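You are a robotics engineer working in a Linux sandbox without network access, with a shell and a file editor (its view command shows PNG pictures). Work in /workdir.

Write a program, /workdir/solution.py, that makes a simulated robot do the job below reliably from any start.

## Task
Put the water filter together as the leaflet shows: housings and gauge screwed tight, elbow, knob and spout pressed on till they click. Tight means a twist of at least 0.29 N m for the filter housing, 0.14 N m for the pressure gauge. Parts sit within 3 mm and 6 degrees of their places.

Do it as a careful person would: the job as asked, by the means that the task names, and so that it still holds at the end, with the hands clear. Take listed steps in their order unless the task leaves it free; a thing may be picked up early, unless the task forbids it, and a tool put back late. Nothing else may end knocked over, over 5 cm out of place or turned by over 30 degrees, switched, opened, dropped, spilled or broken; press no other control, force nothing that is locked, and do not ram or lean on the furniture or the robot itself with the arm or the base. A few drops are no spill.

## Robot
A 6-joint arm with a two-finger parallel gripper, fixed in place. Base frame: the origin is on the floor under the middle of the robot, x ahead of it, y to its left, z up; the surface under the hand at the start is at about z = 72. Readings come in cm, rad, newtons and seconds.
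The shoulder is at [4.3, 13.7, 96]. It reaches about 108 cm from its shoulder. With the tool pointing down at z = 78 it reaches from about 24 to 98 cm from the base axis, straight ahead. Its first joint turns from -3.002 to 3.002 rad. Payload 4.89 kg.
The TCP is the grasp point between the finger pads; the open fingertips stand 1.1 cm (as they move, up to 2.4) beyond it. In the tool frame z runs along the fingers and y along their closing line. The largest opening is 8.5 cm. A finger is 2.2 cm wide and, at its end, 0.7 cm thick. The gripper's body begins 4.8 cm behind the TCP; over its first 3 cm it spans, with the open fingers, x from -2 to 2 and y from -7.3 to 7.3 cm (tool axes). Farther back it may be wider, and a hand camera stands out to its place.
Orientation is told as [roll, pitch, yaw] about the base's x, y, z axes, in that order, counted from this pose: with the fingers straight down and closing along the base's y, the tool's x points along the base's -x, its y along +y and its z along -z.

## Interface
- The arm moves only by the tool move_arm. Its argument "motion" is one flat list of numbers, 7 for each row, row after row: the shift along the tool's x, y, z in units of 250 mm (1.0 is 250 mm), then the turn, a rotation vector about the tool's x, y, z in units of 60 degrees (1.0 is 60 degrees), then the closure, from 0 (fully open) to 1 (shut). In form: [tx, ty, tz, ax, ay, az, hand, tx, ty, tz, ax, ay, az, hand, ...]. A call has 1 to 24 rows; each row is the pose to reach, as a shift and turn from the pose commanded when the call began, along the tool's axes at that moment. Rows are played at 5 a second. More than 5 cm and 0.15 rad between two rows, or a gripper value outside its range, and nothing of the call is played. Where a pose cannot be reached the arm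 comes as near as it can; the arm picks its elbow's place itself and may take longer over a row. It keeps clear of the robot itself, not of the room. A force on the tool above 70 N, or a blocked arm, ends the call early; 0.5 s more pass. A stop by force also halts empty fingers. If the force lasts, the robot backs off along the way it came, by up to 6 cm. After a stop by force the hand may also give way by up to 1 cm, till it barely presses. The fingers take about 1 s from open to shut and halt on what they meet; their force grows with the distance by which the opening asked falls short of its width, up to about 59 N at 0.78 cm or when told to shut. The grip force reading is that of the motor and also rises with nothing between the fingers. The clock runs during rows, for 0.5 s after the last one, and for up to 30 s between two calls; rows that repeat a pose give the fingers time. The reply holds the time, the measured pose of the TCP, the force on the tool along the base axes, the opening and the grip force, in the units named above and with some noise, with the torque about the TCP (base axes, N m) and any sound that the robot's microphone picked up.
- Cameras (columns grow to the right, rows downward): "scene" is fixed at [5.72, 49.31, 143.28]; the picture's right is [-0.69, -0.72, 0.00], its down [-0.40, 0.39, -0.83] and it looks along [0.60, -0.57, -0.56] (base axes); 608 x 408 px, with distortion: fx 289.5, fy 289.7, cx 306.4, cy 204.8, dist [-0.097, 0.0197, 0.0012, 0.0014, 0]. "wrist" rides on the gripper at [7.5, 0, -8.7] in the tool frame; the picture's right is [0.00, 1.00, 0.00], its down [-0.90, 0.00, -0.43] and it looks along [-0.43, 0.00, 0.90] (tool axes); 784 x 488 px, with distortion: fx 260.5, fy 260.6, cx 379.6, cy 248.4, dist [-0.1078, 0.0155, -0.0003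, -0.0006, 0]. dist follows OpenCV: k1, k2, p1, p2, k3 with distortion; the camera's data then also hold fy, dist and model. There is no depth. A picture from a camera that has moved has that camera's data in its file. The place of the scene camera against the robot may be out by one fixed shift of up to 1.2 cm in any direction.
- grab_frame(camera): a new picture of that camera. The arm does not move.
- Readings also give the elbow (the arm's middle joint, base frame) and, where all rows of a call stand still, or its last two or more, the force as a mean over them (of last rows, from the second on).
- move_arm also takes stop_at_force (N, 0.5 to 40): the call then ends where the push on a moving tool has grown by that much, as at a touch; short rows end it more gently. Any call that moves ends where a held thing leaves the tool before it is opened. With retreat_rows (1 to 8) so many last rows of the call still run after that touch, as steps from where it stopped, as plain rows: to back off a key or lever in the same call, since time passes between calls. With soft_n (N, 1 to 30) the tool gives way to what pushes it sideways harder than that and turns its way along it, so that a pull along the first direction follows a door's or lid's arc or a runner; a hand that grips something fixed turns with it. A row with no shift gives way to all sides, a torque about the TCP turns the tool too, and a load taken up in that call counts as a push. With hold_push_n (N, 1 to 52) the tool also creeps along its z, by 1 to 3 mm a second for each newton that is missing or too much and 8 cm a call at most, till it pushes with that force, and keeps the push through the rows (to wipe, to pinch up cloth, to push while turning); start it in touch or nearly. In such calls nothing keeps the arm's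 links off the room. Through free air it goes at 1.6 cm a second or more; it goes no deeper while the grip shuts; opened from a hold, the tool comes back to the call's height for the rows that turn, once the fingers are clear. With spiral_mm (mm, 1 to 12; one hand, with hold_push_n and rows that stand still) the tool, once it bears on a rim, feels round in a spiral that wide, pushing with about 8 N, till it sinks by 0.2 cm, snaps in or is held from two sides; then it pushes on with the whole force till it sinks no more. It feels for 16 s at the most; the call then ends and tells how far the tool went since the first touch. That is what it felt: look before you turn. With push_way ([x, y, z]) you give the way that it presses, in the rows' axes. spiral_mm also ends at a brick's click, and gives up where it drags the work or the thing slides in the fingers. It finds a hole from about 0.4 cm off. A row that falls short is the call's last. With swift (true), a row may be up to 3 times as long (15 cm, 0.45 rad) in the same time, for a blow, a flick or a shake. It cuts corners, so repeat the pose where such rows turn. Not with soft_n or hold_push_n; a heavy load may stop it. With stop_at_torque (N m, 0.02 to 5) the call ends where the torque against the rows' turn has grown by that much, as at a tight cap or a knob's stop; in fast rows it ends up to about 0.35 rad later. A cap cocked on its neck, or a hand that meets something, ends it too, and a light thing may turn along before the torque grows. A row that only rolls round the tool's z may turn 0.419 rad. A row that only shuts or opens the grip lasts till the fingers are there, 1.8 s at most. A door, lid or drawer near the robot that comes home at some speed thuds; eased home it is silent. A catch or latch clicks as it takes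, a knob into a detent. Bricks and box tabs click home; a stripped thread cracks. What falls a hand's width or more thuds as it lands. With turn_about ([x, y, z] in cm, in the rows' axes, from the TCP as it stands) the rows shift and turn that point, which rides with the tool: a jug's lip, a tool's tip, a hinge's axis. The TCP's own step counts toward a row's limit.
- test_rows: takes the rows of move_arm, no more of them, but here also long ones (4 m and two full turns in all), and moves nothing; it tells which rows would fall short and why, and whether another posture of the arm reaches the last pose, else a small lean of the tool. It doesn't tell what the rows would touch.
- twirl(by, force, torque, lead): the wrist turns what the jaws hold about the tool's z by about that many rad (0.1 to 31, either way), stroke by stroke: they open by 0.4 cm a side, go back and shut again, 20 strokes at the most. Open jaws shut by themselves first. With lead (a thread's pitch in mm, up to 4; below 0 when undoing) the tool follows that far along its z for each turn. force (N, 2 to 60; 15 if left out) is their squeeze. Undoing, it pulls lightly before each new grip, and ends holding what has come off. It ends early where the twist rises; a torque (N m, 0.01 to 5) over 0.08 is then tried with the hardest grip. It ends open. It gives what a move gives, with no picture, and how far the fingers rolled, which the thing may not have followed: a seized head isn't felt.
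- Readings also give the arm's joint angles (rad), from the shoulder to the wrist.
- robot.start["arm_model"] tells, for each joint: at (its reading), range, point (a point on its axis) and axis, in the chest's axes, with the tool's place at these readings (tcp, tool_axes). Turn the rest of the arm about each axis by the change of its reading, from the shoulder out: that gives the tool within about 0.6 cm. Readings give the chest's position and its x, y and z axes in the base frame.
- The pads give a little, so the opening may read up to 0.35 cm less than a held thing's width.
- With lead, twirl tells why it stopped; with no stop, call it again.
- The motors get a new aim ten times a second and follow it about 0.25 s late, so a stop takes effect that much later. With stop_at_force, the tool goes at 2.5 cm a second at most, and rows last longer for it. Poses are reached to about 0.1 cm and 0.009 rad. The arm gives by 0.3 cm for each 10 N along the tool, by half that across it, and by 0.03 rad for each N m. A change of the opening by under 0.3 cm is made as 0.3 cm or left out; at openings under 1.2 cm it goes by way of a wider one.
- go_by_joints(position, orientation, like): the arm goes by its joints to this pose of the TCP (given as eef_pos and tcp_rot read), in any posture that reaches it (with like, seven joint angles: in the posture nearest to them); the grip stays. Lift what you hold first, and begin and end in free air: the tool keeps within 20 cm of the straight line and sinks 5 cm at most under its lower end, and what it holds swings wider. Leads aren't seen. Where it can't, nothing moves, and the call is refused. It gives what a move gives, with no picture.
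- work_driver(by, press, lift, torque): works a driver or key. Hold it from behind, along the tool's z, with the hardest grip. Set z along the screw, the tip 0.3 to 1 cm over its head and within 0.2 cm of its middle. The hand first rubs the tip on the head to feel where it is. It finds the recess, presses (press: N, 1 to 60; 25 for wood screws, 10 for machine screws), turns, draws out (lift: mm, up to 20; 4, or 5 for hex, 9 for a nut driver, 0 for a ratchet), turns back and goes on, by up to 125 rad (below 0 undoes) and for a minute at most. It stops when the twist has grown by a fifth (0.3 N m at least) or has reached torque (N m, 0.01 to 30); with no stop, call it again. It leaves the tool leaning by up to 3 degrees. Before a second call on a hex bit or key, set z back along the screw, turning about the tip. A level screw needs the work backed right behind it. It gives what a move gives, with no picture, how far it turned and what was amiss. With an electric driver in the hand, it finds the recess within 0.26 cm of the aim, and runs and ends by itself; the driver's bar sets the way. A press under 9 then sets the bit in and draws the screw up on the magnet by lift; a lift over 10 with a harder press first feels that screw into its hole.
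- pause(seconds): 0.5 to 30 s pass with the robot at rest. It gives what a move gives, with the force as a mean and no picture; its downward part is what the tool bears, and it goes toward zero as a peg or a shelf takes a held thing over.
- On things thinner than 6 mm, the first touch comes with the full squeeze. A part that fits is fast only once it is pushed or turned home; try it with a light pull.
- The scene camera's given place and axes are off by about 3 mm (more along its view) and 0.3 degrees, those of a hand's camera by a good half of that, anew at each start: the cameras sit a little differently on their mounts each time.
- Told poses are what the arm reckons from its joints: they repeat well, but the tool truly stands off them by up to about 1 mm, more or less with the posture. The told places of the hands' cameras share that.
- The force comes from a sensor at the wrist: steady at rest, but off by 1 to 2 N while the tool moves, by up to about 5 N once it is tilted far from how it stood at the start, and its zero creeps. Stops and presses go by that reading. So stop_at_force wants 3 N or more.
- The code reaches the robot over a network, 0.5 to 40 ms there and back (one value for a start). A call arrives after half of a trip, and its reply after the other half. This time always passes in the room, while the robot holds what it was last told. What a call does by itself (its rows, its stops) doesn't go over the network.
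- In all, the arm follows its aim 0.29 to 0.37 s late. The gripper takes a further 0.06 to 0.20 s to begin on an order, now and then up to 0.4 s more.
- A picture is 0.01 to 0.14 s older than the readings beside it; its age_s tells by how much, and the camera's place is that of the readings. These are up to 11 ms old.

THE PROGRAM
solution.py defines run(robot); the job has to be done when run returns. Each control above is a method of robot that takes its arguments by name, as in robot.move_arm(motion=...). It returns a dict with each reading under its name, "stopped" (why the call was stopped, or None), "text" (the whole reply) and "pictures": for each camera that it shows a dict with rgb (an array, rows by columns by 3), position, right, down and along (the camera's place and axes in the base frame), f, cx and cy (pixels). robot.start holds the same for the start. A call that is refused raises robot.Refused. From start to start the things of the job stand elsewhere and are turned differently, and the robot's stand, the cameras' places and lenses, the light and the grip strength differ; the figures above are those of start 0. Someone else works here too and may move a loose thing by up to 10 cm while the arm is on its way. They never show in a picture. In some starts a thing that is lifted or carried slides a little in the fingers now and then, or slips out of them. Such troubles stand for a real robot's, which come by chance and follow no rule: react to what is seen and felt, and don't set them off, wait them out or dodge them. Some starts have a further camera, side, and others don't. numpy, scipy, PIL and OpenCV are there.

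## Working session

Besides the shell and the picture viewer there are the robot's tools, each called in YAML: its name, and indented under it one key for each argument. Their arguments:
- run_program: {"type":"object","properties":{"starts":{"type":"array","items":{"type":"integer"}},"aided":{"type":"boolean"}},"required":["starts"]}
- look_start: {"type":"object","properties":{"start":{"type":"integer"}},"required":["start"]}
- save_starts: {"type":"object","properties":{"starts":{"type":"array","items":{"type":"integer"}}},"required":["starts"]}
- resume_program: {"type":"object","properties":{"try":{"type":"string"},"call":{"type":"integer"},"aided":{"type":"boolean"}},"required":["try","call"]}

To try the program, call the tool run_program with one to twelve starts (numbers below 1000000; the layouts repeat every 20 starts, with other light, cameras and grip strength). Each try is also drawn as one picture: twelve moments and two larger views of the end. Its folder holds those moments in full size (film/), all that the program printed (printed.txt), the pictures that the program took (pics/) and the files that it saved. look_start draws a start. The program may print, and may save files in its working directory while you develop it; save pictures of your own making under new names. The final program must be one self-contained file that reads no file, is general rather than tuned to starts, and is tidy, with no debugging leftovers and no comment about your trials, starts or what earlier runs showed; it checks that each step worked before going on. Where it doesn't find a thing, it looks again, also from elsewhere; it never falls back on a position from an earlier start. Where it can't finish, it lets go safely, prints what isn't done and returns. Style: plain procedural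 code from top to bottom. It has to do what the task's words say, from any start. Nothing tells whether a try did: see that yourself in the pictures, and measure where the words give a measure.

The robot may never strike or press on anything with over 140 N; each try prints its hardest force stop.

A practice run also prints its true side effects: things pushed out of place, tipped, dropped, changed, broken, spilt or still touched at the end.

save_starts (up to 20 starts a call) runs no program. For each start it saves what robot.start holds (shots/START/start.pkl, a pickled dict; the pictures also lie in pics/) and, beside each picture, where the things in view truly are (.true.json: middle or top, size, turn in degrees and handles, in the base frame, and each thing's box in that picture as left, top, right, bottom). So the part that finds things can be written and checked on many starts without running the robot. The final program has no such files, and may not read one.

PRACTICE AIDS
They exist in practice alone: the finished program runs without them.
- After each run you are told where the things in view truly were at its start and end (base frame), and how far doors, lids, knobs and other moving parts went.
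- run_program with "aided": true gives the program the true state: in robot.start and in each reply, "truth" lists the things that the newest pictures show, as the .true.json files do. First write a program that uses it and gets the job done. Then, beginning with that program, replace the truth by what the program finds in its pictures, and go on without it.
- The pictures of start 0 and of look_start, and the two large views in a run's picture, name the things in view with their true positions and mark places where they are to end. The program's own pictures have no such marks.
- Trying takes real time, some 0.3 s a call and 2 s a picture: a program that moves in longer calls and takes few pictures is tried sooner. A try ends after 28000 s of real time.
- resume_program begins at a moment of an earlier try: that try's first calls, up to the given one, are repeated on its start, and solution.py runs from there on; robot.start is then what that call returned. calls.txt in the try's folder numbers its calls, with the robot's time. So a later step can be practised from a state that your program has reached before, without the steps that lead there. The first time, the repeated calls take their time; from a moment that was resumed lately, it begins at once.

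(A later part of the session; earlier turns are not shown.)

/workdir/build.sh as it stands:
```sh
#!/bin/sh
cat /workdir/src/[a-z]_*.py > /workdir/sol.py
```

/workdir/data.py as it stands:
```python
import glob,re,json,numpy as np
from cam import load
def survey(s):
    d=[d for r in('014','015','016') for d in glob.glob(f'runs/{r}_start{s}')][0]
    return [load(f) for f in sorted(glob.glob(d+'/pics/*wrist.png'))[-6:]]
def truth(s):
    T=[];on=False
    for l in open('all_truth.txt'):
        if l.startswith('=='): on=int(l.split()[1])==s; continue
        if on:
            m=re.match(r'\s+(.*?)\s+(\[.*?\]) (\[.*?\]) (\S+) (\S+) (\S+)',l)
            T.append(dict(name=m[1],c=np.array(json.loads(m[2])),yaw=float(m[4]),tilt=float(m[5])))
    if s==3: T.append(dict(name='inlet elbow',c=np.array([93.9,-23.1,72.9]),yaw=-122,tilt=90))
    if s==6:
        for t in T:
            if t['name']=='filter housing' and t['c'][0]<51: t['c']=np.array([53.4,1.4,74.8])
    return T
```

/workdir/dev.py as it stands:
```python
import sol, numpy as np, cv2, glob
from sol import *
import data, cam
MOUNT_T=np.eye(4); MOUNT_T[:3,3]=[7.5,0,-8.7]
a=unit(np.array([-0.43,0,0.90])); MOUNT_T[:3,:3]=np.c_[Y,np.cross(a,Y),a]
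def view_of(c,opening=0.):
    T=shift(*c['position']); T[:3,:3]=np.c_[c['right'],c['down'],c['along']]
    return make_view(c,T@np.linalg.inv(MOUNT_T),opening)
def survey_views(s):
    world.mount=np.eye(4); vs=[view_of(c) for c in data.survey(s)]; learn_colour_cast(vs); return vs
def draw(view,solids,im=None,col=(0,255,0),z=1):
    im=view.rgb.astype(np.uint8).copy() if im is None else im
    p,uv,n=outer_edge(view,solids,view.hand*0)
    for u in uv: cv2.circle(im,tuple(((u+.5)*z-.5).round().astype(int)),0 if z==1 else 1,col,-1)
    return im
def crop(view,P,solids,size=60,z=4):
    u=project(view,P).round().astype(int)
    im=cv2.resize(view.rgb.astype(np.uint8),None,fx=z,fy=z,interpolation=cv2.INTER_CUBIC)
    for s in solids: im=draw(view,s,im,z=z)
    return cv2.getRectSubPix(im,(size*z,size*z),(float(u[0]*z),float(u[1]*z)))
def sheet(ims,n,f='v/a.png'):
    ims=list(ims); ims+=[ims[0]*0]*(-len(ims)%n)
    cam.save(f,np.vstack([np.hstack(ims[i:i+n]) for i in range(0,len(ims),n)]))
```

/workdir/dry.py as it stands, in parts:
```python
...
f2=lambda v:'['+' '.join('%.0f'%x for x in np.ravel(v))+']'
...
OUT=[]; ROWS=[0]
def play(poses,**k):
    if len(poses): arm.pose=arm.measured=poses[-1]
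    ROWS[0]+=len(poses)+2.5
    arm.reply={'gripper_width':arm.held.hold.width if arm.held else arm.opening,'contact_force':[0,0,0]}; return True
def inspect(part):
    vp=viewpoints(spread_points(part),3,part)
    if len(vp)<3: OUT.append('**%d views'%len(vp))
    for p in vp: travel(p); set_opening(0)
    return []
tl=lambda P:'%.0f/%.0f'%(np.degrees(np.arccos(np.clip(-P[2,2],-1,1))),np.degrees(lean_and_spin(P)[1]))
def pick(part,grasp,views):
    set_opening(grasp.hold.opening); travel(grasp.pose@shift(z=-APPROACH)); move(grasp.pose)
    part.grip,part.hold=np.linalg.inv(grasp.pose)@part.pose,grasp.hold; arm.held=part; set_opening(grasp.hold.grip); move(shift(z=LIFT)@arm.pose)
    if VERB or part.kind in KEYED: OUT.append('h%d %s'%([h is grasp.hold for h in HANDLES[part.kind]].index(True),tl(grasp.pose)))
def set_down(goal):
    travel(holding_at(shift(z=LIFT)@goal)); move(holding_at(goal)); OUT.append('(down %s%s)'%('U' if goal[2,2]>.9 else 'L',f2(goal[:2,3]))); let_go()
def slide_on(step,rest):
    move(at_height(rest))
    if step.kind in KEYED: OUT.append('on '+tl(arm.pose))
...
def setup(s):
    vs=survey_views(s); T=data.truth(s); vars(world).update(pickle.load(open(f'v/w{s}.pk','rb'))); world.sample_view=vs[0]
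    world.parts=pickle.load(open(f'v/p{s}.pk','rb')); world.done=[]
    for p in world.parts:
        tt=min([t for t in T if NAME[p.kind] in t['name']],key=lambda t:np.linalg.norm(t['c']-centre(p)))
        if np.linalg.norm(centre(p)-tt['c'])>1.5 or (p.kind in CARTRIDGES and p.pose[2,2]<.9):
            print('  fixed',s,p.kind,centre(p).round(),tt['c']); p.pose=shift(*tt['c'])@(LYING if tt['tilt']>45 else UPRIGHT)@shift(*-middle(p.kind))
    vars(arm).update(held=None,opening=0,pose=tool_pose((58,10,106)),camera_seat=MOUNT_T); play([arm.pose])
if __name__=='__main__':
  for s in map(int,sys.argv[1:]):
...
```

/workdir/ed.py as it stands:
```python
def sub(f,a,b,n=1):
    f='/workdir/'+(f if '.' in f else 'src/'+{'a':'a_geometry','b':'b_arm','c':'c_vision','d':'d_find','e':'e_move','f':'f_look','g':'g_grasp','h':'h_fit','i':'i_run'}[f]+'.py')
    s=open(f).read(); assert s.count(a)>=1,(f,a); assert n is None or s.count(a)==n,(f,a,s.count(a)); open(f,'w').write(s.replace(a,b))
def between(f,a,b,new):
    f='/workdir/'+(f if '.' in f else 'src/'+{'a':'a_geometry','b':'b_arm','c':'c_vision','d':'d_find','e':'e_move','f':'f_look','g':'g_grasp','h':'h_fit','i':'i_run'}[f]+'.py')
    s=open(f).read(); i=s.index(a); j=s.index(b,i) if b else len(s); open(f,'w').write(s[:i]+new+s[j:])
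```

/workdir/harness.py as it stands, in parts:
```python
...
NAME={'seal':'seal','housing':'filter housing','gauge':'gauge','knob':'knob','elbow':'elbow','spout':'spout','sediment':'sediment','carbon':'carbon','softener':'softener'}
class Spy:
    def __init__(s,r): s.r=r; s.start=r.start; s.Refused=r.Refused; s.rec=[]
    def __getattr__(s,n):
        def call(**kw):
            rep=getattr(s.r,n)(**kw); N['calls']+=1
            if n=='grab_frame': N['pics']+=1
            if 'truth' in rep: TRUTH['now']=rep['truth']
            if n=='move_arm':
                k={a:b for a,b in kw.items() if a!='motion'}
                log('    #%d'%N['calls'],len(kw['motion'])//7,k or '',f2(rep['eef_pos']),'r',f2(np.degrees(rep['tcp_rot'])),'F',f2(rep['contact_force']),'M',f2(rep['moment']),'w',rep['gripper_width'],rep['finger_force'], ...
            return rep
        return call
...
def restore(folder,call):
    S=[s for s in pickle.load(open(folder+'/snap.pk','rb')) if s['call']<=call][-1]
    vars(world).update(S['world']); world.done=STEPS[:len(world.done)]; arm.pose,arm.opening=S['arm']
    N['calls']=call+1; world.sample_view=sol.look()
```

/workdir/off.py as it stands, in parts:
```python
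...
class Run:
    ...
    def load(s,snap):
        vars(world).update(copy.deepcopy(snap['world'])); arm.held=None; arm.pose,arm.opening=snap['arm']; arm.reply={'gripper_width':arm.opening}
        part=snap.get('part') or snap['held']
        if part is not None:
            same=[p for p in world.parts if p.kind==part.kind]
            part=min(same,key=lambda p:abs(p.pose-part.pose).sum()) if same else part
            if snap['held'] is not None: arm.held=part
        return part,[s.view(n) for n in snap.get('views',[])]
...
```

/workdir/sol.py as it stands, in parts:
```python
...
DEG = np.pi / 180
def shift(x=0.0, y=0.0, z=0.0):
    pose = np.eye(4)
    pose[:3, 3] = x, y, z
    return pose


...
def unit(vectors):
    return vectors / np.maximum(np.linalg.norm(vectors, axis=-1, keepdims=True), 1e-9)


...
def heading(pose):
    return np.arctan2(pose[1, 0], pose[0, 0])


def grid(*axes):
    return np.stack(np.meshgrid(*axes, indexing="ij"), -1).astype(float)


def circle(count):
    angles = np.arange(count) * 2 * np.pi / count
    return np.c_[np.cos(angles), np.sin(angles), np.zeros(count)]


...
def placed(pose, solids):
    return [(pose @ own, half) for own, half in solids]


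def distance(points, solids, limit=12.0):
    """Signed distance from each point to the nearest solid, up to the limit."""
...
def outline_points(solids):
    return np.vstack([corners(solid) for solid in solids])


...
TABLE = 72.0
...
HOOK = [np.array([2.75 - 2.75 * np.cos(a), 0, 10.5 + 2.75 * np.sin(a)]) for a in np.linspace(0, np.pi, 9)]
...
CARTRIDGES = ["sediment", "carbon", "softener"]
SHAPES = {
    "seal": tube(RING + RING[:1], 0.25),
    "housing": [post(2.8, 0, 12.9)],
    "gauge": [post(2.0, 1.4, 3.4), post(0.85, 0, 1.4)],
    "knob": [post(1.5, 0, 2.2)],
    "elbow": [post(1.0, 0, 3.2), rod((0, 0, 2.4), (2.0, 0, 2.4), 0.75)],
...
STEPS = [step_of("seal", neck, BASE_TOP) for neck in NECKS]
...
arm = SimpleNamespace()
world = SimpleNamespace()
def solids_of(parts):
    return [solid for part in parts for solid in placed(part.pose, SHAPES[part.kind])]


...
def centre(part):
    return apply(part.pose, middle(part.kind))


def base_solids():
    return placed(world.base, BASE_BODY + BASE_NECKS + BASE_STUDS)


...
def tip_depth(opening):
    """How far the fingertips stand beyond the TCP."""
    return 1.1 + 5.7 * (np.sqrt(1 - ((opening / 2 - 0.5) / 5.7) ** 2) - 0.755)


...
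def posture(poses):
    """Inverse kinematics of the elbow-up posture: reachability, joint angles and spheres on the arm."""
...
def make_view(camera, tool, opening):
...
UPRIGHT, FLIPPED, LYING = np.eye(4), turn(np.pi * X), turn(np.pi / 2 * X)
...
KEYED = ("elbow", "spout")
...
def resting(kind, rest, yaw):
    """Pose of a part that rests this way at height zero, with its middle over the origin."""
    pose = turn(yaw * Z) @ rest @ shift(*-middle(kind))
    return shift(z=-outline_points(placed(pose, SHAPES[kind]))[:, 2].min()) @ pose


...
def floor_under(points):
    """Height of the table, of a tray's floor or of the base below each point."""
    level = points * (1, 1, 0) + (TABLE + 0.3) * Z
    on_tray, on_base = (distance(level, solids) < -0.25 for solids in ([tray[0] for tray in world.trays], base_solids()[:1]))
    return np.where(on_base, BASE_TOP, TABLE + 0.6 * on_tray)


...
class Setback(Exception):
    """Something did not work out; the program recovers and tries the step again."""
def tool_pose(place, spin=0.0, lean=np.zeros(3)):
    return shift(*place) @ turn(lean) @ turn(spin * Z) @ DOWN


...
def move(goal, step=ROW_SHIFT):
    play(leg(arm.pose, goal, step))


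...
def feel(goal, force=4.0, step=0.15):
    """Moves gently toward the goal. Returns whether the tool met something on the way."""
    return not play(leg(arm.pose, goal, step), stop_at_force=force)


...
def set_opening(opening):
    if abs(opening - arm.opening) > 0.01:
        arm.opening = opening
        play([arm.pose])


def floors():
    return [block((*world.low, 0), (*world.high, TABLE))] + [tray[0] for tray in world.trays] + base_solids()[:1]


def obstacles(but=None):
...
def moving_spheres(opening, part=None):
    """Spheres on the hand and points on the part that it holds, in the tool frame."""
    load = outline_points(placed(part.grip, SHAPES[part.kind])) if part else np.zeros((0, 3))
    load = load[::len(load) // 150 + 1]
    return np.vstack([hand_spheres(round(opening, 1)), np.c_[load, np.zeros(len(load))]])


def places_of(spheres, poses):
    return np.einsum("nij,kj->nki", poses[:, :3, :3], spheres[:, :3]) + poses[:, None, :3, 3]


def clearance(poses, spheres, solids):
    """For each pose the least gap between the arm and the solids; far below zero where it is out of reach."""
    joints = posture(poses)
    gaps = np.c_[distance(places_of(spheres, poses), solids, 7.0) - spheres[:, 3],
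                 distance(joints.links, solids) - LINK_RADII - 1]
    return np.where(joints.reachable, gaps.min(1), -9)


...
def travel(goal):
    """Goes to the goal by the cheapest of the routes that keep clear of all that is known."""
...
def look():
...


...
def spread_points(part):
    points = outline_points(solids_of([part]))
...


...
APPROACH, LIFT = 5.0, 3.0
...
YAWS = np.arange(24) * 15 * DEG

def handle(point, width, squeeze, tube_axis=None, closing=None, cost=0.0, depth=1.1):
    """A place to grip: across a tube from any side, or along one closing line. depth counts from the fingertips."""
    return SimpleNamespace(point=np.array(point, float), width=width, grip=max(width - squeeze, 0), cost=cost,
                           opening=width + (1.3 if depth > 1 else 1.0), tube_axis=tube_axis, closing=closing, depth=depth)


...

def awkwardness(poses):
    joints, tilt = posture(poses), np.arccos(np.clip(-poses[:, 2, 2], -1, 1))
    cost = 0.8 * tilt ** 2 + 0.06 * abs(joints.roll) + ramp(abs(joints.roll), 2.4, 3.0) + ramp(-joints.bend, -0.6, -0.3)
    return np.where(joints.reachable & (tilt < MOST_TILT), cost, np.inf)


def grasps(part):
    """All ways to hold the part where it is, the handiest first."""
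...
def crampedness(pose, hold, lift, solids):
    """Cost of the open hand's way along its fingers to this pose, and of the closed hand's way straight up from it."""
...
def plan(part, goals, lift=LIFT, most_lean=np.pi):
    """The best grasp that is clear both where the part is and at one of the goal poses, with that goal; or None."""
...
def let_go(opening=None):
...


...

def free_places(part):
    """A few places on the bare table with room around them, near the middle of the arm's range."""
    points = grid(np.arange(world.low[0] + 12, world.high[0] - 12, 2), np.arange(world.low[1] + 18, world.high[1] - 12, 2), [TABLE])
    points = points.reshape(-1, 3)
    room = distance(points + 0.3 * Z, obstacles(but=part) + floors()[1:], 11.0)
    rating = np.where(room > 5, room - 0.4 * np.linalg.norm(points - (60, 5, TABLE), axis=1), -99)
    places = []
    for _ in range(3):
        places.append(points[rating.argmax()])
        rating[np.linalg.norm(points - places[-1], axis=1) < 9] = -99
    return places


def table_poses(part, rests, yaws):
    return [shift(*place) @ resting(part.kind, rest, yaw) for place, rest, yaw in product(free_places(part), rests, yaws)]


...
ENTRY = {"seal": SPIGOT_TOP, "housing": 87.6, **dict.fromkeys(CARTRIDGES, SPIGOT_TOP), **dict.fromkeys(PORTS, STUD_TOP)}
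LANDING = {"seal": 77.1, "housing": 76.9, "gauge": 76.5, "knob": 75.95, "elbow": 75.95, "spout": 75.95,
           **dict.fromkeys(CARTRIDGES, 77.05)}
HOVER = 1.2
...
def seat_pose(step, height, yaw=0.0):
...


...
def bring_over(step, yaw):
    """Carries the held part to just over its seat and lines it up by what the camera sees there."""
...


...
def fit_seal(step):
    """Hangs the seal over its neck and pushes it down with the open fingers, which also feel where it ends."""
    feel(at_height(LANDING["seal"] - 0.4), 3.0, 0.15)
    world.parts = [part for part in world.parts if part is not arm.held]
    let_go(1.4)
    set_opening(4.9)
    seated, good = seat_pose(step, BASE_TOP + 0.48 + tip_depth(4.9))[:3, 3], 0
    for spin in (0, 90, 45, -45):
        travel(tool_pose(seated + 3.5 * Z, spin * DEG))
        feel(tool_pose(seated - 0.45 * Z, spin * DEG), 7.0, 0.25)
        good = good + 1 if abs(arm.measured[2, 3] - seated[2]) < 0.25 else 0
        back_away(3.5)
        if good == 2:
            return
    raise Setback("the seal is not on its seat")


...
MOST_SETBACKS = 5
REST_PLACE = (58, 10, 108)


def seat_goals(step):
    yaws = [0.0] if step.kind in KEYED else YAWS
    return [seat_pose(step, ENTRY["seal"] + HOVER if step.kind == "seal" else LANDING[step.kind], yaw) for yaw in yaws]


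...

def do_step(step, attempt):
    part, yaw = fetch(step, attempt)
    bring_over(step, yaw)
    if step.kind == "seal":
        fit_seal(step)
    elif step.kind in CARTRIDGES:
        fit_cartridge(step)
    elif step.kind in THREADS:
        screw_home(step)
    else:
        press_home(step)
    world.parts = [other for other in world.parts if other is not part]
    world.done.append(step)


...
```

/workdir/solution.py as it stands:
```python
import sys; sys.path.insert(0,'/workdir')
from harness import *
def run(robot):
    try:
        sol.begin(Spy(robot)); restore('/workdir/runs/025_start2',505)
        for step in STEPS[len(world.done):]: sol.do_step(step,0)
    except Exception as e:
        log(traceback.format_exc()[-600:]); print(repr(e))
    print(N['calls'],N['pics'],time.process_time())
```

```bash
cd /workdir && cat > t13.py <<'E'
from dry import *
import collections
def why(part):
    solids,own=obstacles(but=part),solids_of([part]); C=collections.Counter(); best={}
    print(part.kind,centre(part).round(1),'axis',part.pose[:3,2].round(2),'x',part.pose[:3,0].round(2),[(p.kind,centre(p).round()) for p in world.parts if p is not part and np.linalg.norm(centre(p)-centre(part))<12],'base',world.base[:2,3].round(1),[t[0][0][:2,3].round(1) for t in world.trays])
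    for g in grasps(part):
        h=[x is g.hold for x in HANDLES[part.kind]].index(True); op=moving_spheres(g.hold.opening)
        way=np.array([g.pose@shift(z=-b) for b in (0,1.5,3)])
        if clearance(way,op,own).min()<.15: C[h,'own']+=1; continue
        if min(clearance(g.pose[None],s,floors())[0] for s in (op,moving_spheres(g.hold.width)))<.04: C[h,'floor']+=1; continue
        P=np.array([g.pose@shift(z=-b) for b in np.linspace(0,5,4)])
        gh=(distance(places_of(op,P),solids,7)-op[:,3]); gl=(distance(posture(P).links,solids)-LINK_RADII-1).min()
        k='hand' if gh.min()<.2 else 'link' if gl<.2 else 'reach' if not posture(P).reachable.all() else 'ok'
        C[h,k]+=1
        if k in('hand','link'):
            v=min(gh.min(),gl)
            if v>best.get((h,k),(-99,))[0]: best[h,k]=(round(v,2),tl(g.pose),op[gh.min(0).argmin()].round(1).tolist())
    print(dict(C)); print(best)
for s,kind,n in ((5,'elbow',11),(12,'elbow',11),(18,'elbow',11),(8,'elbow',11),(7,'seal',0)):
    setup(s); world.done=STEPS[:n]
    if n: world.parts=[p for p in world.parts if p.kind in KEYED]
    part=min([p for p in world.parts if p.kind==kind],key=lambda p:centre(p)[1]); print('L',s); why(part)
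E
python t13.py; grep -A14 '^== 7 ' all_truth.txt | grep -E 'seal|base|hous'; for l in 5 12 18 8; do grep -A14 "^== $l " all_truth.txt | grep -E 'elbow|spout'; done
```

```text
L 5
elbow [ 72.7 -33.4  73.4] axis [ 0.65 -0.64  0.42] x [ 0.27 -0.32 -0.91] [('spout', array([ 77., -36.,  73.]))] base [76.9  8.5] [array([66.9, 38.3]), array([ 67.7, -18.9])]
{(1, 'hand'): 26, (2, 'floor'): 56, (1, 'floor'): 4, (1, 'link'): 1, (1, 'ok'): 1, (1, 'own'): 4, (2, 'hand'): 16}
{(1, 'hand'): (np.float64(0.12), '12/-45', [0.7, -2.0, 2.0, 0.4]), (1, 'link'): (np.float64(-1.15), '2/-45', [-1.1, 1.6, 2.4, 0.0]), (2, 'hand'): (np.float64(0.11), '27/48', [-0.7, 2.7, 1.3, 0.4])}
  fixed 12 carbon [ 98. -28.  74.] [ 79.9 -44.9  77.8]
L 12
elbow [ 81.  -30.   73.3] axis [-0.36 -0.93 -0.04] x [-0.93  0.36 -0.  ] [] base [75.5 -7.2] [array([68.1, 23.4]), array([ 68.5, -35.4])]
{(0, 'floor'): 80, (0, 'hand'): 8, (2, 'floor'): 42, (2, 'hand'): 6}
{(0, 'hand'): (np.float64(-0.37), '0/-111', [-0.7, 2.7, 1.8, 0.4]), (2, 'hand'): (np.float64(-0.19), '12/159', [0.0, -2.6, 1.8, 0.4])}
L 18
elbow [ 65.1 -44.8  73.3] axis [ 0.98 -0.18 -0.01] x [-0.18 -0.98 -0.02] [] base [71.9 -6.6] [array([63.4, 22.4]), array([ 63.4, -35.2])]
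{(0, 'floor'): 62, (0, 'ok'): 10, (2, 'floor'): 80, (2, 'hand'): 8}
{(2, 'hand'): (np.float64(-0.16), '1/80', [-0.7, 2.6, 1.8, 0.4])}
L 8
elbow [99.2 -7.5 73. ] axis [ 0.14 -0.88  0.45] x [ 0.08 -0.45 -0.89] [] base [81.3 14.2] [array([72.4, 42.4]), array([ 72.8, -17.2])]
{(2, 'floor'): 40, (1, 'hand'): 23, (1, 'floor'): 9}
{(1, 'hand'): (np.float64(-3.34), '24/-81', [0.0, 0.0, -14.5, 4.0])}
L 7
seal [73.8 20.2 73.6] axis [0. 0. 1.] x [ 1.   -0.02 -0.  ] [('housing', array([74., 10., 75.])), ('housing', array([67., 29., 75.])), ('seal', array([74., 27., 74.]))] base [86.9 -1.7] [array([78. , 27.3]), array([ 75.2, -30.3])]
{(12, 'hand'): 1, (4, 'hand'): 1, (5, 'hand'): 2, (13, 'hand'): 2, (11, 'hand'): 2, (3, 'hand'): 2, (6, 'hand'): 2, (14, 'hand'): 2, (10, 'hand'): 2, (2, 'hand'): 2, (7, 'hand'): 2, (15, 'ok'): 1, (9, 'ok'): 2, (1, 'hand'): 2, (8, 'ok'): 2, (0, 'ok'): 2, (15, 'hand'): 1}
{(12, 'hand'): (np.float64(-0.02), '0/-1', [-1.1, -1.6, 2.5, 0.0]), (4, 'hand'): (np.float64(0.07), '0/-1', [0.0, 1.3, 2.1, 0.4]), (5, 'hand'): (np.float64(0.1), '0/21', [-1.1, 1.6, 2.5, 0.0]), (13, 'hand'): (np.float64(-0.31), '0/21', [-0.4, -2.1, -1.5, 0.9]), (11, 'hand'): (np.float64(-0.02), '0/-24', [-1.1, -1.6, 2.5, 0.0]), (3, 'hand'): (np.float64(0.16), '0/-24', [1.1, 1.6, 2.5, 0.0]), (6, 'hand'): (np.float64(-0.93), '0/44', [0.4, 2.1, -1.5, 0.9]), (14, 'hand'): (np.float64(-0.33), '0/44', [0.4, -2.1, -1.5, 0.9]), (10, 'hand'): (np.float64(-0.02), '0/-46', [-1.1, -1.6, 2.5, 0.0]), (2, 'hand'): (np.float64(-1.22), '0/-46', [-0.4, 5.7, -7.4, 0.9]), (7, 'hand'): (np.float64(-0.78), '0/-114', [0.4, -3.2, -2.4, 0.9]), (1, 'hand'): (np.float64(0.07), '0/111', [-0.4, -5.7, -7.4, 0.9]), (15, 'hand'): (np.float64(-1.38), '0/-114', [9.3, 0.7, -8.8, 0.7])}
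  filter base         [87.2, -1.6, 75.4] [28.0, 14.0, 6.8] -90.0 0 72.0 
  filter housing      [67.8, 28.7, 75.4] [5.6, 5.6, 12.9] 22.0 90 72.6 
  filter housing      [74.1, 9.8, 75.1] [5.6, 5.6, 12.9] -155.0 93 71.9 
  filter housing      [82.2, 27.4, 79.0] [5.6, 5.6, 12.9] -90.0 0 72.6 
  housing seal        [74.2, 20.3, 73.6] [5.8, 5.8, 0.5] -90.0 0 73.4 
  housing seal        [74.2, 27.4, 73.6] [5.8, 5.8, 0.5] -90.0 0 73.4 
  housing seal        [74.2, 34.5, 73.6] [5.8, 5.8, 0.5] -90.0 0 73.4 
  inlet elbow         [72.9, -33.6, 73.5] [3.3, 2.0, 3.2] 72.0 72 71.1 
  inlet elbow         [81.1, -29.8, 73.5] [3.3, 2.0, 3.2] -20.0 90 72.4 
  swan spout          [72.2, -52.6, 72.8] [2.2, 7.1, 13.8] 6.0 93 71.3 
  inlet elbow         [65.5, -44.8, 73.5] [3.3, 2.0, 3.2] 80.0 90 72.4 
  inlet elbow         [99.2, -7.7, 72.9] [3.3, 2.0, 3.2] 27.0 90 71.8 
```

```bash
cd /workdir && python - <<'E'
import data,numpy as np,pickle
for k in ('elbow','spout','knob','gauge','cartridge','filter housing'):
    print(k)
    o=[]
    for s in range(20):
        T=data.truth(s); b=[t for t in T if 'base' in t['name']][0]['c']; w=pickle.load(open(f'v/w{s}.pk','rb'))
        for t in T:
            if k in t['name'] and not(k=='filter housing' and t['tilt']<10): o.append('(%.0f,%.0f|%.0f,%.0f)'%(*t['c'][:2],w['high'][0]-t['c'][0],t['c'][1]-w['low'][1]))
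    print(' '.join(o))
E
```

```text
elbow
(67,12|41,52) (74,20|39,59) (83,-31|16,13) (94,-23|5,31) (98,-31|15,28) (73,-34|31,11) (68,-29|25,31) (63,4|50,58) (99,-8|10,32) (61,-17|37,27) (60,4|43,58) (76,-40|28,5) (81,-30|22,29) (71,-19|33,30) (59,1|50,50) (64,10|40,59) (60,-1|53,48) (90,-32|15,12) (66,-45|33,15) (57,2|47,46)
spout
(79,-31|30,9) (95,-19|18,21) (63,-15|36,30) (64,-46|36,8) (84,-50|29,9) (78,-36|26,8) (75,-42|19,17) (86,-47|27,8) (78,-30|30,9) (67,-36|32,8) (66,-30|37,25) (86,-26|17,18) (72,-53|31,7) (62,-15|41,35) (82,-30|27,20) (69,-42|35,7) (79,-41|34,8) (69,-31|35,13) (77,-49|22,10) (71,-15|33,29)
knob
(67,-8|41,32) (76,-21|37,19) (71,-14|28,30) (69,-22|30,32) (78,-26|35,34) (75,-22|28,22) (64,-40|30,20) (70,-50|43,4) (95,-14|14,25) (74,-29|24,15) (65,-8|38,46) (50,3|54,47) (89,-33|14,26) (69,-40|34,9) (69,-9|39,41) (68,-19|36,30) (85,-35|29,15) (67,-39|37,5) (77,-32|22,28) (81,-14|22,30)
gauge
(88,-21|21,19) (81,-8|32,31) (56,-1|43,44) (43,4|56,59) (72,-53|41,7) (64,-36|39,9) (54,-54|39,6) (73,-3|40,52) (75,-7|34,32) (52,1|47,45) (58,-10|45,45) (64,1|39,45) (71,-40|32,19) (53,-4|50,46) (58,10|51,59) (63,-8|40,41) (89,-15|25,34) (55,6|49,51) (63,-28|36,31) (50,13|53,58)
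cartridge
(73,-21|36,19) (78,-8|30,31) (68,21|41,61) (87,-32|26,7) (85,-22|28,18) (70,13|43,53) (75,-27|24,17) (58,-37|40,7) (92,-14|6,31) (73,-45|26,9) (68,-30|31,24) (59,-3|40,51) (82,-44|31,15) (96,-42|17,17) (84,-34|29,26) (88,-17|16,27) (63,2|41,46) (71,-14|32,30) (62,-31|31,28) (55,-12|38,48) (53,-6|40,54) (93,-26|20,28) (85,-40|28,15) (77,-36|36,18) (81,-21|28,18) (69,8|40,47) (61,14|48,53) (68,-30|31,15) (85,-18|14,27) (72,-20|27,25) (64,-48|39,7) (88,-42|15,13) (76,-35|27,20) (67,-28|36,17) (74,-19|29,25) (83,-39|21,5) (80,-45|23,14) (78,-38|26,21) (76,-28|27,31) (77,-31|26,18) (65,-0|38,49) (58,4|46,53) (97,-29|11,21) (78,-24|30,26) (94,-18|14,31) (76,-33|27,16) (56,-4|48,45) (79,-19|24,30) (91,-26|23,24) (72,-5|41,44) (84,-23|29,27) (88,-16|16,29) (63,3|42,48) (74,-32|30,12) (71,-43|28,17) (59,-53|40,6) (57,-17|42,42) (79,-27|24,17) (59,8|44,52) (86,-38|18,6)
filter housing
(56,21|52,61) (78,50|31,90) (56,22|57,62) (90,43|23,82) (54,15|44,59) (75,38|24,82) (68,33|31,88) (66,-6|47,53) (58,14|46,59) (73,46|31,91) (53,1|40,61) (68,29|45,83) (74,10|39,64) (54,23|55,62) (53,17|45,61) (51,23|52,67) (61,18|43,62) (60,13|43,63) (80,35|23,85) (67,3|41,53) (95,36|8,86) (68,9|46,58) (83,39|30,88) (56,16|48,61) (47,-10|52,50) (89,40|15,84)
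```

```bash
cd /workdir && python - <<'E'
from ed import *
between('g','def handle','def awkwardness','''def handle(point, width, squeeze, tube_axis=None, closing=None, cost=0.0, depth=1.1, slack=1.3):
    """A place to grip: across a tube from any side, or along one closing line. depth counts from the fingertips."""
    return SimpleNamespace(point=np.array(point, float), width=width, grip=max(width - squeeze, 0), opening=width + slack,
                           tube_axis=tube_axis, closing=closing, cost=cost, depth=depth)


HANDLES = {
    "seal": [handle(out * 2.53 + 0.25 * Z, 0.8, 0.8, closing=out, depth=0.17, slack=1.0) for out in circle(16)],
    "housing": [handle(height * Z, 5.6, 0.6, Z, cost=cost)
                for height, cost in ((11.3, 0.2), (9.3, 0), (3.6, 0.3), (1.6, 0.4))],
    "gauge": [handle(2.4 * Z, 4.0, 0.45, Z)],
    "knob": [handle(1.3 * Z, 3.0, 0.9, Z)],
    "elbow": [handle((0.65, 0, 2.4), 3.3, 0.9, closing=X), handle(1.8 * Z, 2.0, 0.9, closing=Y, cost=3.0)]
             + [handle((0.65, 0, height), 3.3, 0.9, closing=X, cost=1.5, slack=0.7) for height in (1.7, 2.4, 3.0)]
             + [handle((side, 0, 1.6), 3.2, 0.9, closing=Z, cost=1.5 + abs(side), slack=0.8) for side in (-0.6, 0, 0.7)],
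    "spout": [handle(1.6 * Z, 2.2, 0.9, Z), handle(10.4 * Z, 1.0, 1.0, closing=Y, cost=0.1)]
             + [handle(height * Z, 1.0, 1.0, Z, cost=1.0) for height in (4.8, 7.5)]
             + [handle((a + b) / 2, 1.0, 1.0, unit(b - a), cost=2.0) for a, b in zip(HOOK[1::2], HOOK[2::2])],
    **{kind: [handle(8.4 * Z, 3.9, 0.4, Z), handle(7.0 * Z, 3.9, 0.4, Z, cost=0.2)] for kind in CARTRIDGES},
}


''')
between('i','def seat_goals','def do_step','''def seat_plan(part, step):
    """A grasp with which the part can go straight onto its seat, or None."""
    height = LANDING[step.kind] if step.kind != "seal" else ENTRY["seal"] + HOVER
    goals = [seat_pose(step, height, yaw) for yaw in ([0.0] if step.kind in KEYED else YAWS)]
    most_lean = np.pi if step.kind in ("knob", "elbow", "spout") else 14 * DEG
    return plan(part, goals, ENTRY[step.kind] + HOVER - height, most_lean)


def moving_plan(part):
    """A grasp with which the part can go to a free place just as it rests now, or None."""
    return plan(part, table_poses(part, [shift(*-part.pose[:3, 3]) @ part.pose], YAWS[::2]))


def staging_plan(part, step):
    """A grasp and a goal that make the part easier to take: upright if that can be done at once, else lying."""
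    if part.kind == "spout":
        upright = [seat_pose(step, SPOUT_PARKED, yaw) for yaw in YAWS]
    else:
        upright = table_poses(part, [UPRIGHT], YAWS)
    return plan(part, upright) or plan(part, table_poses(part, [LYING, LYING.T], (0, np.pi))) or moving_plan(part)


def yaw_on_seat(step, goal):
    return heading(np.linalg.inv(world.base @ step.home) @ goal)


def restage(part, step, views):
    """Moves the part to where it is easier to take; the spout can only stand on its stud. Tells whether it could."""
    found = staging_plan(part, step)
    if found:
        grasp, goal = found
        pick(part, grasp, views)
        if part.kind == "spout" and goal[2, 2] > 0.9:
            bring_over(step, yaw_on_seat(step, goal))
            slide_on(step, SPOUT_PARKED + 0.25)
            let_go()
        else:
            set_down(goal)
    return bool(found)


def make_room(part):
    """Moves the nearest neighbour that can be moved out of the part's way."""
    points = spread_points(part)
    gaps = [(distance(points, solids_of([other])).min(), other) for other in world.parts if other is not part]
    for gap, other in sorted(gaps, key=lambda item: item[0]):
        if gap < 8 and moving_plan(other):
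            views = inspect(other)
            found = moving_plan(other)
            if found:
                pick(other, found[0], views)
                set_down(found[1])
                return
    raise Setback(f"the {part.kind} cannot be gripped")


def fetch(step, attempt):
    """Gets a part for the step into the hand, held so that it can go straight on. Returns its turn on the seat."""
    parts = [part for part in world.parts if part.kind == step.kind]
    if not parts:
        raise Setback(f"no {step.kind} is to be seen")
    if len(parts) > 1:
        parts.sort(key=lambda part: 0 if seat_plan(part, step) else 1 if staging_plan(part, step) else 2)
    part = parts[attempt // 2 % len(parts)]
    for _ in range(6):
        views = inspect(part)
        found = seat_plan(part, step)
        if found:
            pick(part, found[0], views)
            return yaw_on_seat(step, found[1])
        if not restage(part, step, views):
            make_room(part)
    raise Setback(f"the {step.kind} cannot be brought upright")


''')
sub('i','''    part, yaw = fetch(step, attempt)
    bring_over(step, yaw)
''','''    bring_over(step, fetch(step, attempt))
    world.parts = [part for part in world.parts if part is not arm.held]
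''')
sub('i','''    world.parts = [other for other in world.parts if other is not part]
''','')
sub('h','''    world.parts = [part for part in world.parts if part is not arm.held]
''','')
sub('i','REST_PLACE = ','SPOUT_PARKED = 76.3\nREST_PLACE = ')
sub('dry.py',"if __name__=='__main__':","""def scatter(s,kind,rng):
    part=[p for p in world.parts if p.kind==kind][0]
    for _ in range(500):
        xy=rng.uniform((50,world.low[1]+4),(min(world.high[0]-5,97),20))
        if np.hypot(*xy)>106: continue
        rest={'elbow':[LYING,LYING.T][rng.integers(2)],'spout':[LYING,LYING.T][rng.integers(2)],'housing':LYING}.get(kind,UPRIGHT)
        if kind in CARTRIDGES+['gauge','knob'] and rng.random()<.3: rest=LYING
        pose=shift(*xy,float(floor_under(np.r_[xy,0.])))@resting(kind,rest,rng.uniform(0,7))
        pts=outline_points(placed(pose,SHAPES[kind]))
        if distance(pts+.05*Z,obstacles(but=part)+floors()[1:]).min()>0 and distance(centre(SimpleNamespace(kind=kind,pose=pose))[None],world.leaflet+base_solids()).min()>3 and not(abs(xy[1]-world.leaflet[1][0][1,3])<21 and xy[0]>world.base[0,3]): part.pose=pose; return part
if __name__=='__main__' and sys.argv[1]=='r':
  for s in map(int,sys.argv[3:]):
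    setup(s); saved=pickle.dumps(world.parts); rng=np.random.default_rng(s)
    for kind in sys.argv[2].split(','):
        n=[st.kind for st in STEPS].index(kind); world.done=STEPS[:n]; world.parts=[p for p in pickle.loads(saved) if p.kind in [st.kind for st in STEPS[n:]]]
        if kind=='housing': world.parts=[p for p in world.parts if p.kind!='housing' or p is [q for q in world.parts if q.kind=='housing'][0]]
        part=scatter(s,kind,rng); c=centre(part); ax=part.pose[:3,2].round(1); OUT.clear(); arm.held=None; play([tool_pose((58,10,106))]); pickle.dump(vars(world),open(f'v/r_{s}_{kind}_{len(OUT)}.pk','wb')) if 0 else 0
        try: sol.do_step(STEPS[n],0); r='ok%d'%sum('down' in o for o in OUT)
        except Setback as e: r='**%s %s wall %.0f %.0f axis %s %s'%(e,f2(c),c[1]-world.low[1],world.high[0]-c[0],ax,' '.join(OUT)[:150])
        print(s,kind[:4],r,end=' | ' if '**' not in r else '\\n',flush=True)
elif __name__=='__main__':""")
E
./build.sh; export OMP_NUM_THREADS=1; python dry.py 5 7 12 > v/o1 2>&1 & python dry.py 18 2 9 >v/o2 2>&1; wait; cat v/o1 v/o2;  K=elbow,elbow,elbow,spout,spout,knob,gauge,carbon,housing; python dry.py r $K $(seq 0 9) > v/o1 2>&1 & python dry.py r $K $(seq 10 19) >v/o2 2>&1; wait; cat v/o1 v/o2 | sed 's/[0-9]* [a-z]* ok[012] | //g'
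```

```text
5 35s 401sim |hous (down U[59 16]) |hous (down U[59 16]) |elbo h5 27/48 (down L[58 17]) h1 24/-76 (down U[58 16]) h0 12/-90 on 12/0 |spou h3 45/174 on 46/90
7 33s 421sim |hous (down U[56 -8]) |hous (down U[56 -8]) |elbo h0 35/-32 (down U[54 -3]) h0 12/-15 on 12/0 |spou h3 24/-48 (down L[52 4]) h3 45/-90 on 45/90
  fixed 12 carbon [ 98. -28.  74.] [ 79.9 -44.9  77.8]
12 39s 298sim |elbo **the elbow cannot be gripped[81 -30 73] wall -59 103 |spou h6 12/-57 (down L[61 -6]) h2 35/-90 on 55/-95
18 33s 335sim |hous (down U[54 -1]) |elbo h0 15/2 (down L[47 -10]) **the elbow cannot be gripped[65 -45 73] wall -59 99 |spou h3 45/-28 on 46/90
2 33s 414sim |hous (down U[53 11]) |hous (down U[53 11]) |elbo h6 12/-88 (down L[47 12]) h0 35/-90 (down U[43 3]) h1 24/60 on 24/90 |spou h4 55/-13 on 47/101
9 44s 405sim |hous (down U[57 6]) |elbo h6 1/-77 (down L[51 12]) h0 35/-90 (down U[43 5]) h1 24/60 on 24/94 |spou h0 24/-19 (down L[51 10]) h3 45/-90 on 45/94
0 carb **the carbon cannot be brought upright [71 9 74] wall 48 37 axis [0.3 1.  0. ] h6 12/-20 (down L[42 -3]) (down U[59 4]) (down U[59 4]) (down U[59 4]) (down U[59 4]) (down U[59 4])
1 knob **the knob cannot be gripped [96 -7 73] wall 33 18 axis [0. 0. 1.] h0 24/-13 (down L[66 3])
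  fixed 12 carbon [ 98. -28.  74.] [ 79.9 -44.9  77.8]
  fixed 15 housing [96. 39. 75.] [95.3 36.4 74.8]
```

```bash
cd /workdir && cat > t14.py <<'E'
from dry import *
exec(open('t13.py').read().split('for s,kind')[0].split('\n',1)[1])
setup(18); world.done=STEPS[:11]; world.parts=[p for p in world.parts if p.kind in KEYED]; part=[p for p in world.parts if p.kind=='elbow'][0]
why(part); solids=obstacles(but=part)
for g in grasps(part):
    c=crampedness(g.pose,g.hold,LIFT,solids)
    if c<np.inf: print(c,tl(g.pose),g.hold.point,g.pose[:3,3])
print(free_places(part)); G=table_poses(part, [shift(*-part.pose[:3, 3]) @ part.pose], YAWS[::2]); print(G[0].round(2),part.pose.round(2))
setup(12); world.done=STEPS[:11]; world.parts=[p for p in world.parts if p.kind in KEYED]; part=[p for p in world.parts if p.kind=='elbow'][0]
why(part); print(world.trays[1][0][0].round(2))
E
python t14.py
```

```text
elbow [ 65.1 -44.8  73.3] axis [ 0.98 -0.18 -0.01] x [-0.18 -0.98 -0.02] [] base [71.9 -6.6] [array([63.4, 22.4]), array([ 63.4, -35.2])]
{(0, 'floor'): 62, (0, 'ok'): 10, (4, 'floor'): 54, (3, 'floor'): 62, (2, 'floor'): 64, (6, 'floor'): 80, (4, 'ok'): 8, (3, 'hand'): 10, (2, 'hand'): 8, (6, 'hand'): 8, (5, 'floor'): 80, (7, 'floor'): 80, (4, 'own'): 8, (4, 'link'): 2, (5, 'hand'): 8, (7, 'hand'): 8}
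{(3, 'hand'): (np.float64(0.19), '12/169', [-1.1, 2.0, 2.3, 0.0]), (2, 'hand'): (np.float64(0.06), '12/169', [-1.1, 2.0, 2.3, 0.0]), (6, 'hand'): (np.float64(0.07), '12/-100', [0.7, -2.4, 1.9, 0.4]), (4, 'link'): (np.float64(0.18), '24/170', [-1.1, 2.0, 2.3, 0.0]), (5, 'hand'): (np.float64(0.02), '1/80', [0.0, 2.4, 1.3, 0.4]), (7, 'hand'): (np.float64(-0.28), '12/80', [0.7, -2.4, 1.9, 0.4])}
[array([53.97262362, -1.41512431, 72.        ]), array([43.97262362,  0.58487569, 72.        ]), array([ 53.97262362, -11.41512431,  72.        ])]
[[-1.800e-01 -1.000e-02  9.800e-01  5.249e+01]
 [-9.800e-01  2.000e-02 -1.800e-01 -6.300e-01]
 [-2.000e-02 -1.000e+00 -1.000e-02  7.304e+01]
 [ 0.000e+00  0.000e+00  0.000e+00  1.000e+00]] [[-1.800e-01 -1.000e-02  9.800e-01  6.360e+01]
 [-9.800e-01  2.000e-02 -1.800e-01 -4.403e+01]
 [-2.000e-02 -1.000e+00 -1.000e-02  7.336e+01]
 [ 0.000e+00  0.000e+00  0.000e+00  1.000e+00]]
  fixed 12 carbon [ 98. -28.  74.] [ 79.9 -44.9  77.8]
elbow [ 81.  -30.   73.3] axis [-0.36 -0.93 -0.04] x [-0.93  0.36 -0.  ] [] base [75.5 -7.2] [array([68.1, 23.4]), array([ 68.5, -35.4])]
{(0, 'floor'): 80, (0, 'hand'): 8, (6, 'floor'): 42, (4, 'floor'): 80, (3, 'floor'): 80, (2, 'floor'): 80, (4, 'hand'): 8, (3, 'hand'): 8, (2, 'hand'): 8, (5, 'floor'): 42, (7, 'floor'): 42, (6, 'hand'): 6, (5, 'hand'): 6, (7, 'hand'): 6}
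{(0, 'hand'): (np.float64(-0.37), '0/-111', [-0.7, 2.7, 1.8, 0.4]), (4, 'hand'): (np.float64(-0.35), '12/69', [0.0, -2.4, 1.9, 0.4]), (3, 'hand'): (np.float64(-0.45), '12/-111', [0.0, 2.4, 1.9, 0.4]), (2, 'hand'): (np.float64(-0.44), '0/-111', [-0.7, 2.4, 1.9, 0.4]), (6, 'hand'): (np.float64(-0.18), '12/-21', [-0.7, 2.4, 1.9, 0.4]), (5, 'hand'): (np.float64(-0.33), '12/-21', [0.0, 2.4, 1.9, 0.4]), (7, 'hand'): (np.float64(0.06), '12/-21', [-1.1, 2.7, 2.3, 0.0])}
[[  1.     0.     0.    68.48]
 [  0.     1.     0.   -35.4 ]
 [  0.     0.     1.    72.3 ]
 [  0.     0.     0.     1.  ]]
```

```bash
cd /workdir && cat > t14.py <<'E'
from dry import *
setup(18); world.done=STEPS[:11]; world.parts=[p for p in world.parts if p.kind in KEYED]; part=[p for p in world.parts if p.kind=='elbow'][0]
solids=obstacles(but=part)
for g in grasps(part):
    if g.hold is not HANDLES['elbow'][0]: continue
    op,cl=moving_spheres(g.hold.opening),moving_spheres(g.hold.width)
    fl=min(clearance(g.pose[None],s,floors())[0] for s in (op,cl))
    if fl<.04: continue
    P=np.array([g.pose@shift(z=-b) for b in np.linspace(0,5,4)]); Q=np.array([shift(z=b)@g.pose for b in np.linspace(0,3,4)])
    print(tl(g.pose),round(fl,2),clearance(P,op,solids).round(2),clearance(Q,cl,solids).round(2))
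import dry
setup(0); s=0; rng=np.random.default_rng(0)
world.done=STEPS[:4]; world.parts=[p for p in world.parts if p.kind not in('seal','sediment')]
part=[p for p in world.parts if p.kind=='carbon'][0]; part.pose=shift(59,4,72); print(bool(seat_plan(part,STEPS[4])))
part.pose=shift(59,4,72)@resting('carbon',UPRIGHT,1.); print(bool(seat_plan(part,STEPS[4])))
E
python t14.py
```

```text
1/-10 0.09 [0.44 1.12 2.73 3.  ] [-0.2   0.19  1.19  2.19]
1/-10 0.34 [0.45 1.35 2.98 3.  ] [-0.19  0.44  1.44  2.44]
1/170 0.09 [0.44 1.12 2.73 3.  ] [-0.2   0.19  1.19  2.19]
12/-10 0.2 [0.42 1.36 2.61 2.47] [-0.23  0.28  1.24  2.24]
12/-11 0.13 [0.48 1.12 2.68 3.  ] [-0.15  0.23  1.23  2.23]
24/-10 0.05 [0.43 0.8  0.58 0.35] [-0.09  0.13  1.02  1.02]
12/169 0.13 [0.48 1.12 2.68 3.  ] [-0.15  0.23  1.23  2.23]
1/170 0.34 [0.45 1.35 2.98 3.  ] [-0.19  0.44  1.44  2.44]
12/170 0.2 [0.42 1.36 2.61 2.47] [-0.23  0.28  1.24  2.24]
24/170 0.05 [0.43 0.8  0.58 0.35] [-0.09  0.13  1.02  1.02]
True
True
```

```bash
cd /workdir && python - <<'E'
from ed import *
between('g','def free_places','def table_poses','''def drag_clear(part):
    """Presses the fingertips on a low part and drags it a little way toward more room. Tells whether it could."""
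    points, solids = outline_points(solids_of([part])), obstacles(but=part) + floors()[1:]
    body = outline_points(solids_of([part])[:1])
    spot = np.r_[body[:, :2].mean(0), body[:, 2].max()]
    way = max(circle(16) * 2.5, key=lambda way: sum(
        distance(points + share * way + 0.1 * Z, obstacles(but=part)).min() for share in (0.3, 0.6, 1)))
    poses = np.array([tool_pose(spot, spin, lean) @ shift(z=-tip_depth(0))
                      for spin in YAWS for lean in [0 * X, *circle(8) * 20 * DEG]])
    gaps = np.minimum(*(clearance(shift(*offset) @ poses, moving_spheres(0), solids) for offset in (0.2 * Z, way + 0.2 * Z)))
    costs = np.where(gaps > 0.3, awkwardness(poses) + 1 / np.maximum(gaps, 0.3), np.inf)
    if costs.min() == np.inf or spot[2] > TABLE + 7:
        return False
    pose = poses[costs.argmin()]
    travel(shift(z=APPROACH) @ pose)
    set_opening(0)
    feel(shift(z=-0.6) @ pose, 4.0, 0.2)
    feel(shift(*way - 0.1 * Z) @ arm.pose, 12.0, 0.3)
    move(shift(z=APPROACH) @ arm.pose)
    part.pose = shift(*way) @ part.pose
    return True


def free_places(part):
    """A few places on the bare table with room around them, near the middle of the arm's range."""
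    points = grid(np.arange(48, world.high[0] - 12, 2), np.arange(world.low[1] + 18, world.high[1] - 12, 2), [TABLE])
    points = points.reshape(-1, 3)
    room = distance(points + 0.3 * Z, obstacles(but=part) + floors()[1:], 11.0)
    rating = np.where(room > 5, room - 0.4 * np.linalg.norm(points - (60, 5, TABLE), axis=1), -99)
    places = []
    while len(places) < 4 and rating.max() > -99:
        places.append(points[rating.argmax()])
        rating[np.linalg.norm(points - places[-1], axis=1) < 7] = -99
    return places


''')
between('i','def make_room','def fetch','''def make_room(part):
    """Moves the nearest neighbour out of the part's way, if that is what hinders a grasp. Tells whether it did."""
    everything, points = world.parts, spread_points(part)
    near = [other for other in everything if other is not part and distance(points, solids_of([other])).min() < 10]
    world.parts = [other for other in everything if not any(other is neighbour for neighbour in near)]
    hindered = near and moving_plan(part)
    world.parts = everything
    for other in sorted(near, key=lambda other: distance(points, solids_of([other])).min()) if hindered else []:
        if moving_plan(other):
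            views = inspect(other)
            found = moving_plan(other)
            if found:
                pick(other, found[0], views)
                set_down(found[1])
                return True
    return False


''')
sub('i','''        if not restage(part, step, views):
            make_room(part)
''','''        if not (restage(part, step, views) or make_room(part) or drag_clear(part)):
            raise Setback(f"the {step.kind} cannot be gripped")
''')
sub('dry.py',"VERB=0","VERB=0\n_dc=sol.drag_clear\ndef dc(p): r=_dc(p); OUT.append('(drag %s)'%r); return r\nsol.drag_clear=dc")
E
./build.sh; export OMP_NUM_THREADS=1; python dry.py 12 2 > v/o1 2>&1 & python dry.py 18 9 >v/o2 2>&1; wait; cat v/o1 v/o2;  K=elbow,elbow,elbow,spout,spout,knob,gauge,carbon,housing; python dry.py r $K 0 > v/o1 2>&1 & python dry.py r $K 1 >v/o2 2>&1; wait; cat v/o1 v/o2
```

```text
  fixed 12 carbon [ 98. -28.  74.] [ 79.9 -44.9  77.8]
12 43s 399sim |elbo (drag True) h0 0/-111 (down L[54 -4]) h0 45/-90 (down U[62 7]) h1 24/-90 on 24/85 |spou h6 12/-57 (down L[60 -6]) h2 35/-90 on 55/-95
2 31s 399sim |hous (down U[58 17]) |hous (down U[58 17]) |elbo h6 12/-88 (down L[54 12]) h0 35/-90 (down U[48 1]) h0 12/-30 on 12/-0 |spou h4 55/-13 on 47/101
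18 38s 418sim |hous (down U[58 5]) |elbo (drag True) h5 1/-100 (down L[58 3]) h0 35/-90 (down U[48 -6]) h0 12/-45 on 12/-0 |spou h0 15/2 (down L[52 -3]) h2 35/90 on 55/-90
9 42s 401sim |hous (down U[58 6]) |elbo h6 1/-77 (down L[52 12]) h0 45/90 (down U[58 10]) h1 24/-105 on 24/94 |spou h0 24/-19 (down L[54 6]) h3 45/-90 on 45/94
0 elbo ok1 | 0 elbo ok2 | 0 elbo ok0 | 0 spou ok0 | 0 spou ok0 | 0 knob ok0 | 0 gaug ok0 | 0 carb **the carbon cannot be brought upright [71 9 74] wall 48 37 axis [0.3 1.  0. ] (drag True) (drag True) (drag True) (drag True) (drag True) (drag True)
0 hous ok1 | 1 elbo ok1 | 1 elbo ok2 | 1 elbo ok0 | 1 spou ok0 | 1 spou ok1 | 1 knob ok0 | 1 gaug ok0 | 1 carb ok0 | 1 hous ok2 | 
```

```bash
cd /workdir && python - <<'E'
from ed import *
sub('i','upright = table_poses(part, [UPRIGHT], YAWS)','upright = table_poses(part, [UPRIGHT], heading(world.base @ step.home) + np.arange(-135, 136, 15) * DEG)')
E
./build.sh; cat > t14.py <<'E'
from dry import *
exec(open('t13.py').read().split('for s,kind')[0].split('\n',1)[1])
setup(0); world.done=STEPS[:4]; world.parts=[p for p in world.parts if p.kind not in('seal','sediment')]
part=[p for p in world.parts if p.kind=='carbon'][0]; 
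part.pose=shift(71,9,72)@resting('carbon',LYING,np.pi-.3); why(part)
print(free_places(part))
for n,f in (('seat',lambda:seat_plan(part,STEPS[4])),('stag',lambda:staging_plan(part,STEPS[4])),('mov',lambda:moving_plan(part))): print(n,bool(f()))
E
python t14.py
```

```text
carbon [71.  9. 74.] axis [0.3  0.96 0.  ] x [-0.96  0.3   0.  ] [('elbow', array([67., 12., 73.]))] base [81.7 14.8] [array([72.9, 42.3]), array([ 69.7, -15.3])]
{(0, 'floor'): 408, (1, 'floor'): 408}
{}
[array([60.        ,  4.47861517, 72.        ]), array([50.        ,  6.47861517, 72.        ]), array([68.        ,  4.47861517, 72.        ]), array([48.        , 14.47861517, 72.        ])]
seat False
stag False
mov False
```

```bash
cd /workdir && python - <<'E'
from ed import *
sub('g','''    points, solids = outline_points(solids_of([part])), obstacles(but=part) + floors()[1:]
''','''    points, solids = outline_points(solids_of([part])), obstacles(but=part) + floors()[-1:]
''')
sub('g','''    way = max(circle(16) * 2.5, key=lambda way: sum(
        distance(points + share * way + 0.1 * Z, obstacles(but=part)).min() for share in (0.3, 0.6, 1)))
''','''    way = max(circle(16) * 2.5, key=lambda way: sum(distance(points + share * way, solids).min() for share in (0.3, 0.6, 1)))
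''')
sub('harness.py',"N['calls']=call+1; world.sample_view=sol.look()","N['calls']=call+1; v=sol.look(); world.sample_view=sol.make_view(dict(CAM[0]),v.tool,0.)")
sub('harness.py',"            if n=='grab_frame': N['pics']+=1","            if n=='grab_frame': N['pics']+=1; CAM[:]=[rep['pictures']['wrist']]")
sub('harness.py',"class Spy:","CAM=[]\nclass Spy:")
E
./build.sh; sed -i "s/025_start2',505/026_start2',742/" solution.py
```

```text
(no output)
```

resume_program:
  try: "026_start2"
  call: 742
  aided: true

```text
start 2: the program ran to its end; ended at 1442 s after 184 calls; force stops 0; side effects: none; picture: runs/027_start2/film.png
truly, at the start (base frame, cm): filter base middle [71.8, 9.4, 75.4], turned -90.0 degrees; housing seal middle [59.0, 43.9, 73.6], turned -88.0 degrees; sediment cartridge middle [58.2, -37.4, 77.2], turned 45.0 degrees; housing seal middle [59.3, 36.8, 73.6], turned -88.0 degrees; carbon cartridge middle [74.6, -27.3, 77.8], turned -170.0 degrees; housing seal middle [59.5, 29.7, 73.6], turned -88.0 degrees; softener cartridge middle [92.5, -13.9, 77.2], turned -165.0 degrees; filter housing middle [74.7, 37.7, 75.4], turned -119.0 degrees; filter housing middle [67.3, 37.1, 79.0], turned -88.0 degrees; filter housing middle [54.3, 14.9, 74.8], turned 152.0 degrees; inlet elbow middle [82.7, -31.4, 72.9], turned 92.0 degrees; pressure gauge middle [55.7, -0.6, 73.7], turned -73.0 degrees; valve knob middle [70.7, -14.1, 73.7], turned -156.0 degrees; swan spout middle [62.7, -15.0, 73.4], turned -38.0 degrees; draining tray middle [63.7, -20.6, 72.9], turned -90.0 degrees; leaflet middle [89.2, 12.4, 85.3], turned -90.0 degrees
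truly, at the end (base frame, cm): filter base middle [71.8, 9.4, 75.4], turned -90.0 degrees; housing seal middle [74.5, 0.6, 75.7], turned -102.0 degrees; sediment cartridge middle [74.5, 18.2, 82.3], turned 90.0 degrees; housing seal middle [74.6, 9.4, 75.7], turned -71.0 degrees; carbon cartridge middle [74.6, 9.5, 82.3], turned -139.0 degrees; housing seal middle [74.6, 18.2, 75.7], turned -149.0 degrees; softener cartridge middle [74.5, 0.6, 82.3], turned 134.0 degrees; filter housing middle [74.5, 0.6, 82.4], turned 113.0 degrees; filter housing middle [74.6, 18.2, 82.4], turned -107.0 degrees; filter housing middle [74.6, 9.4, 82.4], turned 130.0 degrees; inlet elbow middle [67.4, 21.3, 77.4], turned -91.0 degrees; pressure gauge middle [67.4, 13.8, 77.5], turned -47.0 degrees; valve knob middle [67.4, 5.0, 76.9], turned -170.0 degrees; swan spout middle [64.9, -1.6, 82.7], turned -94.0 degrees; draining tray middle [63.7, -20.6, 72.9], turned -90.0 degrees; leaflet middle [89.2, 12.4, 85.3], turned -90.0 degrees
926 32 17.298527456
```

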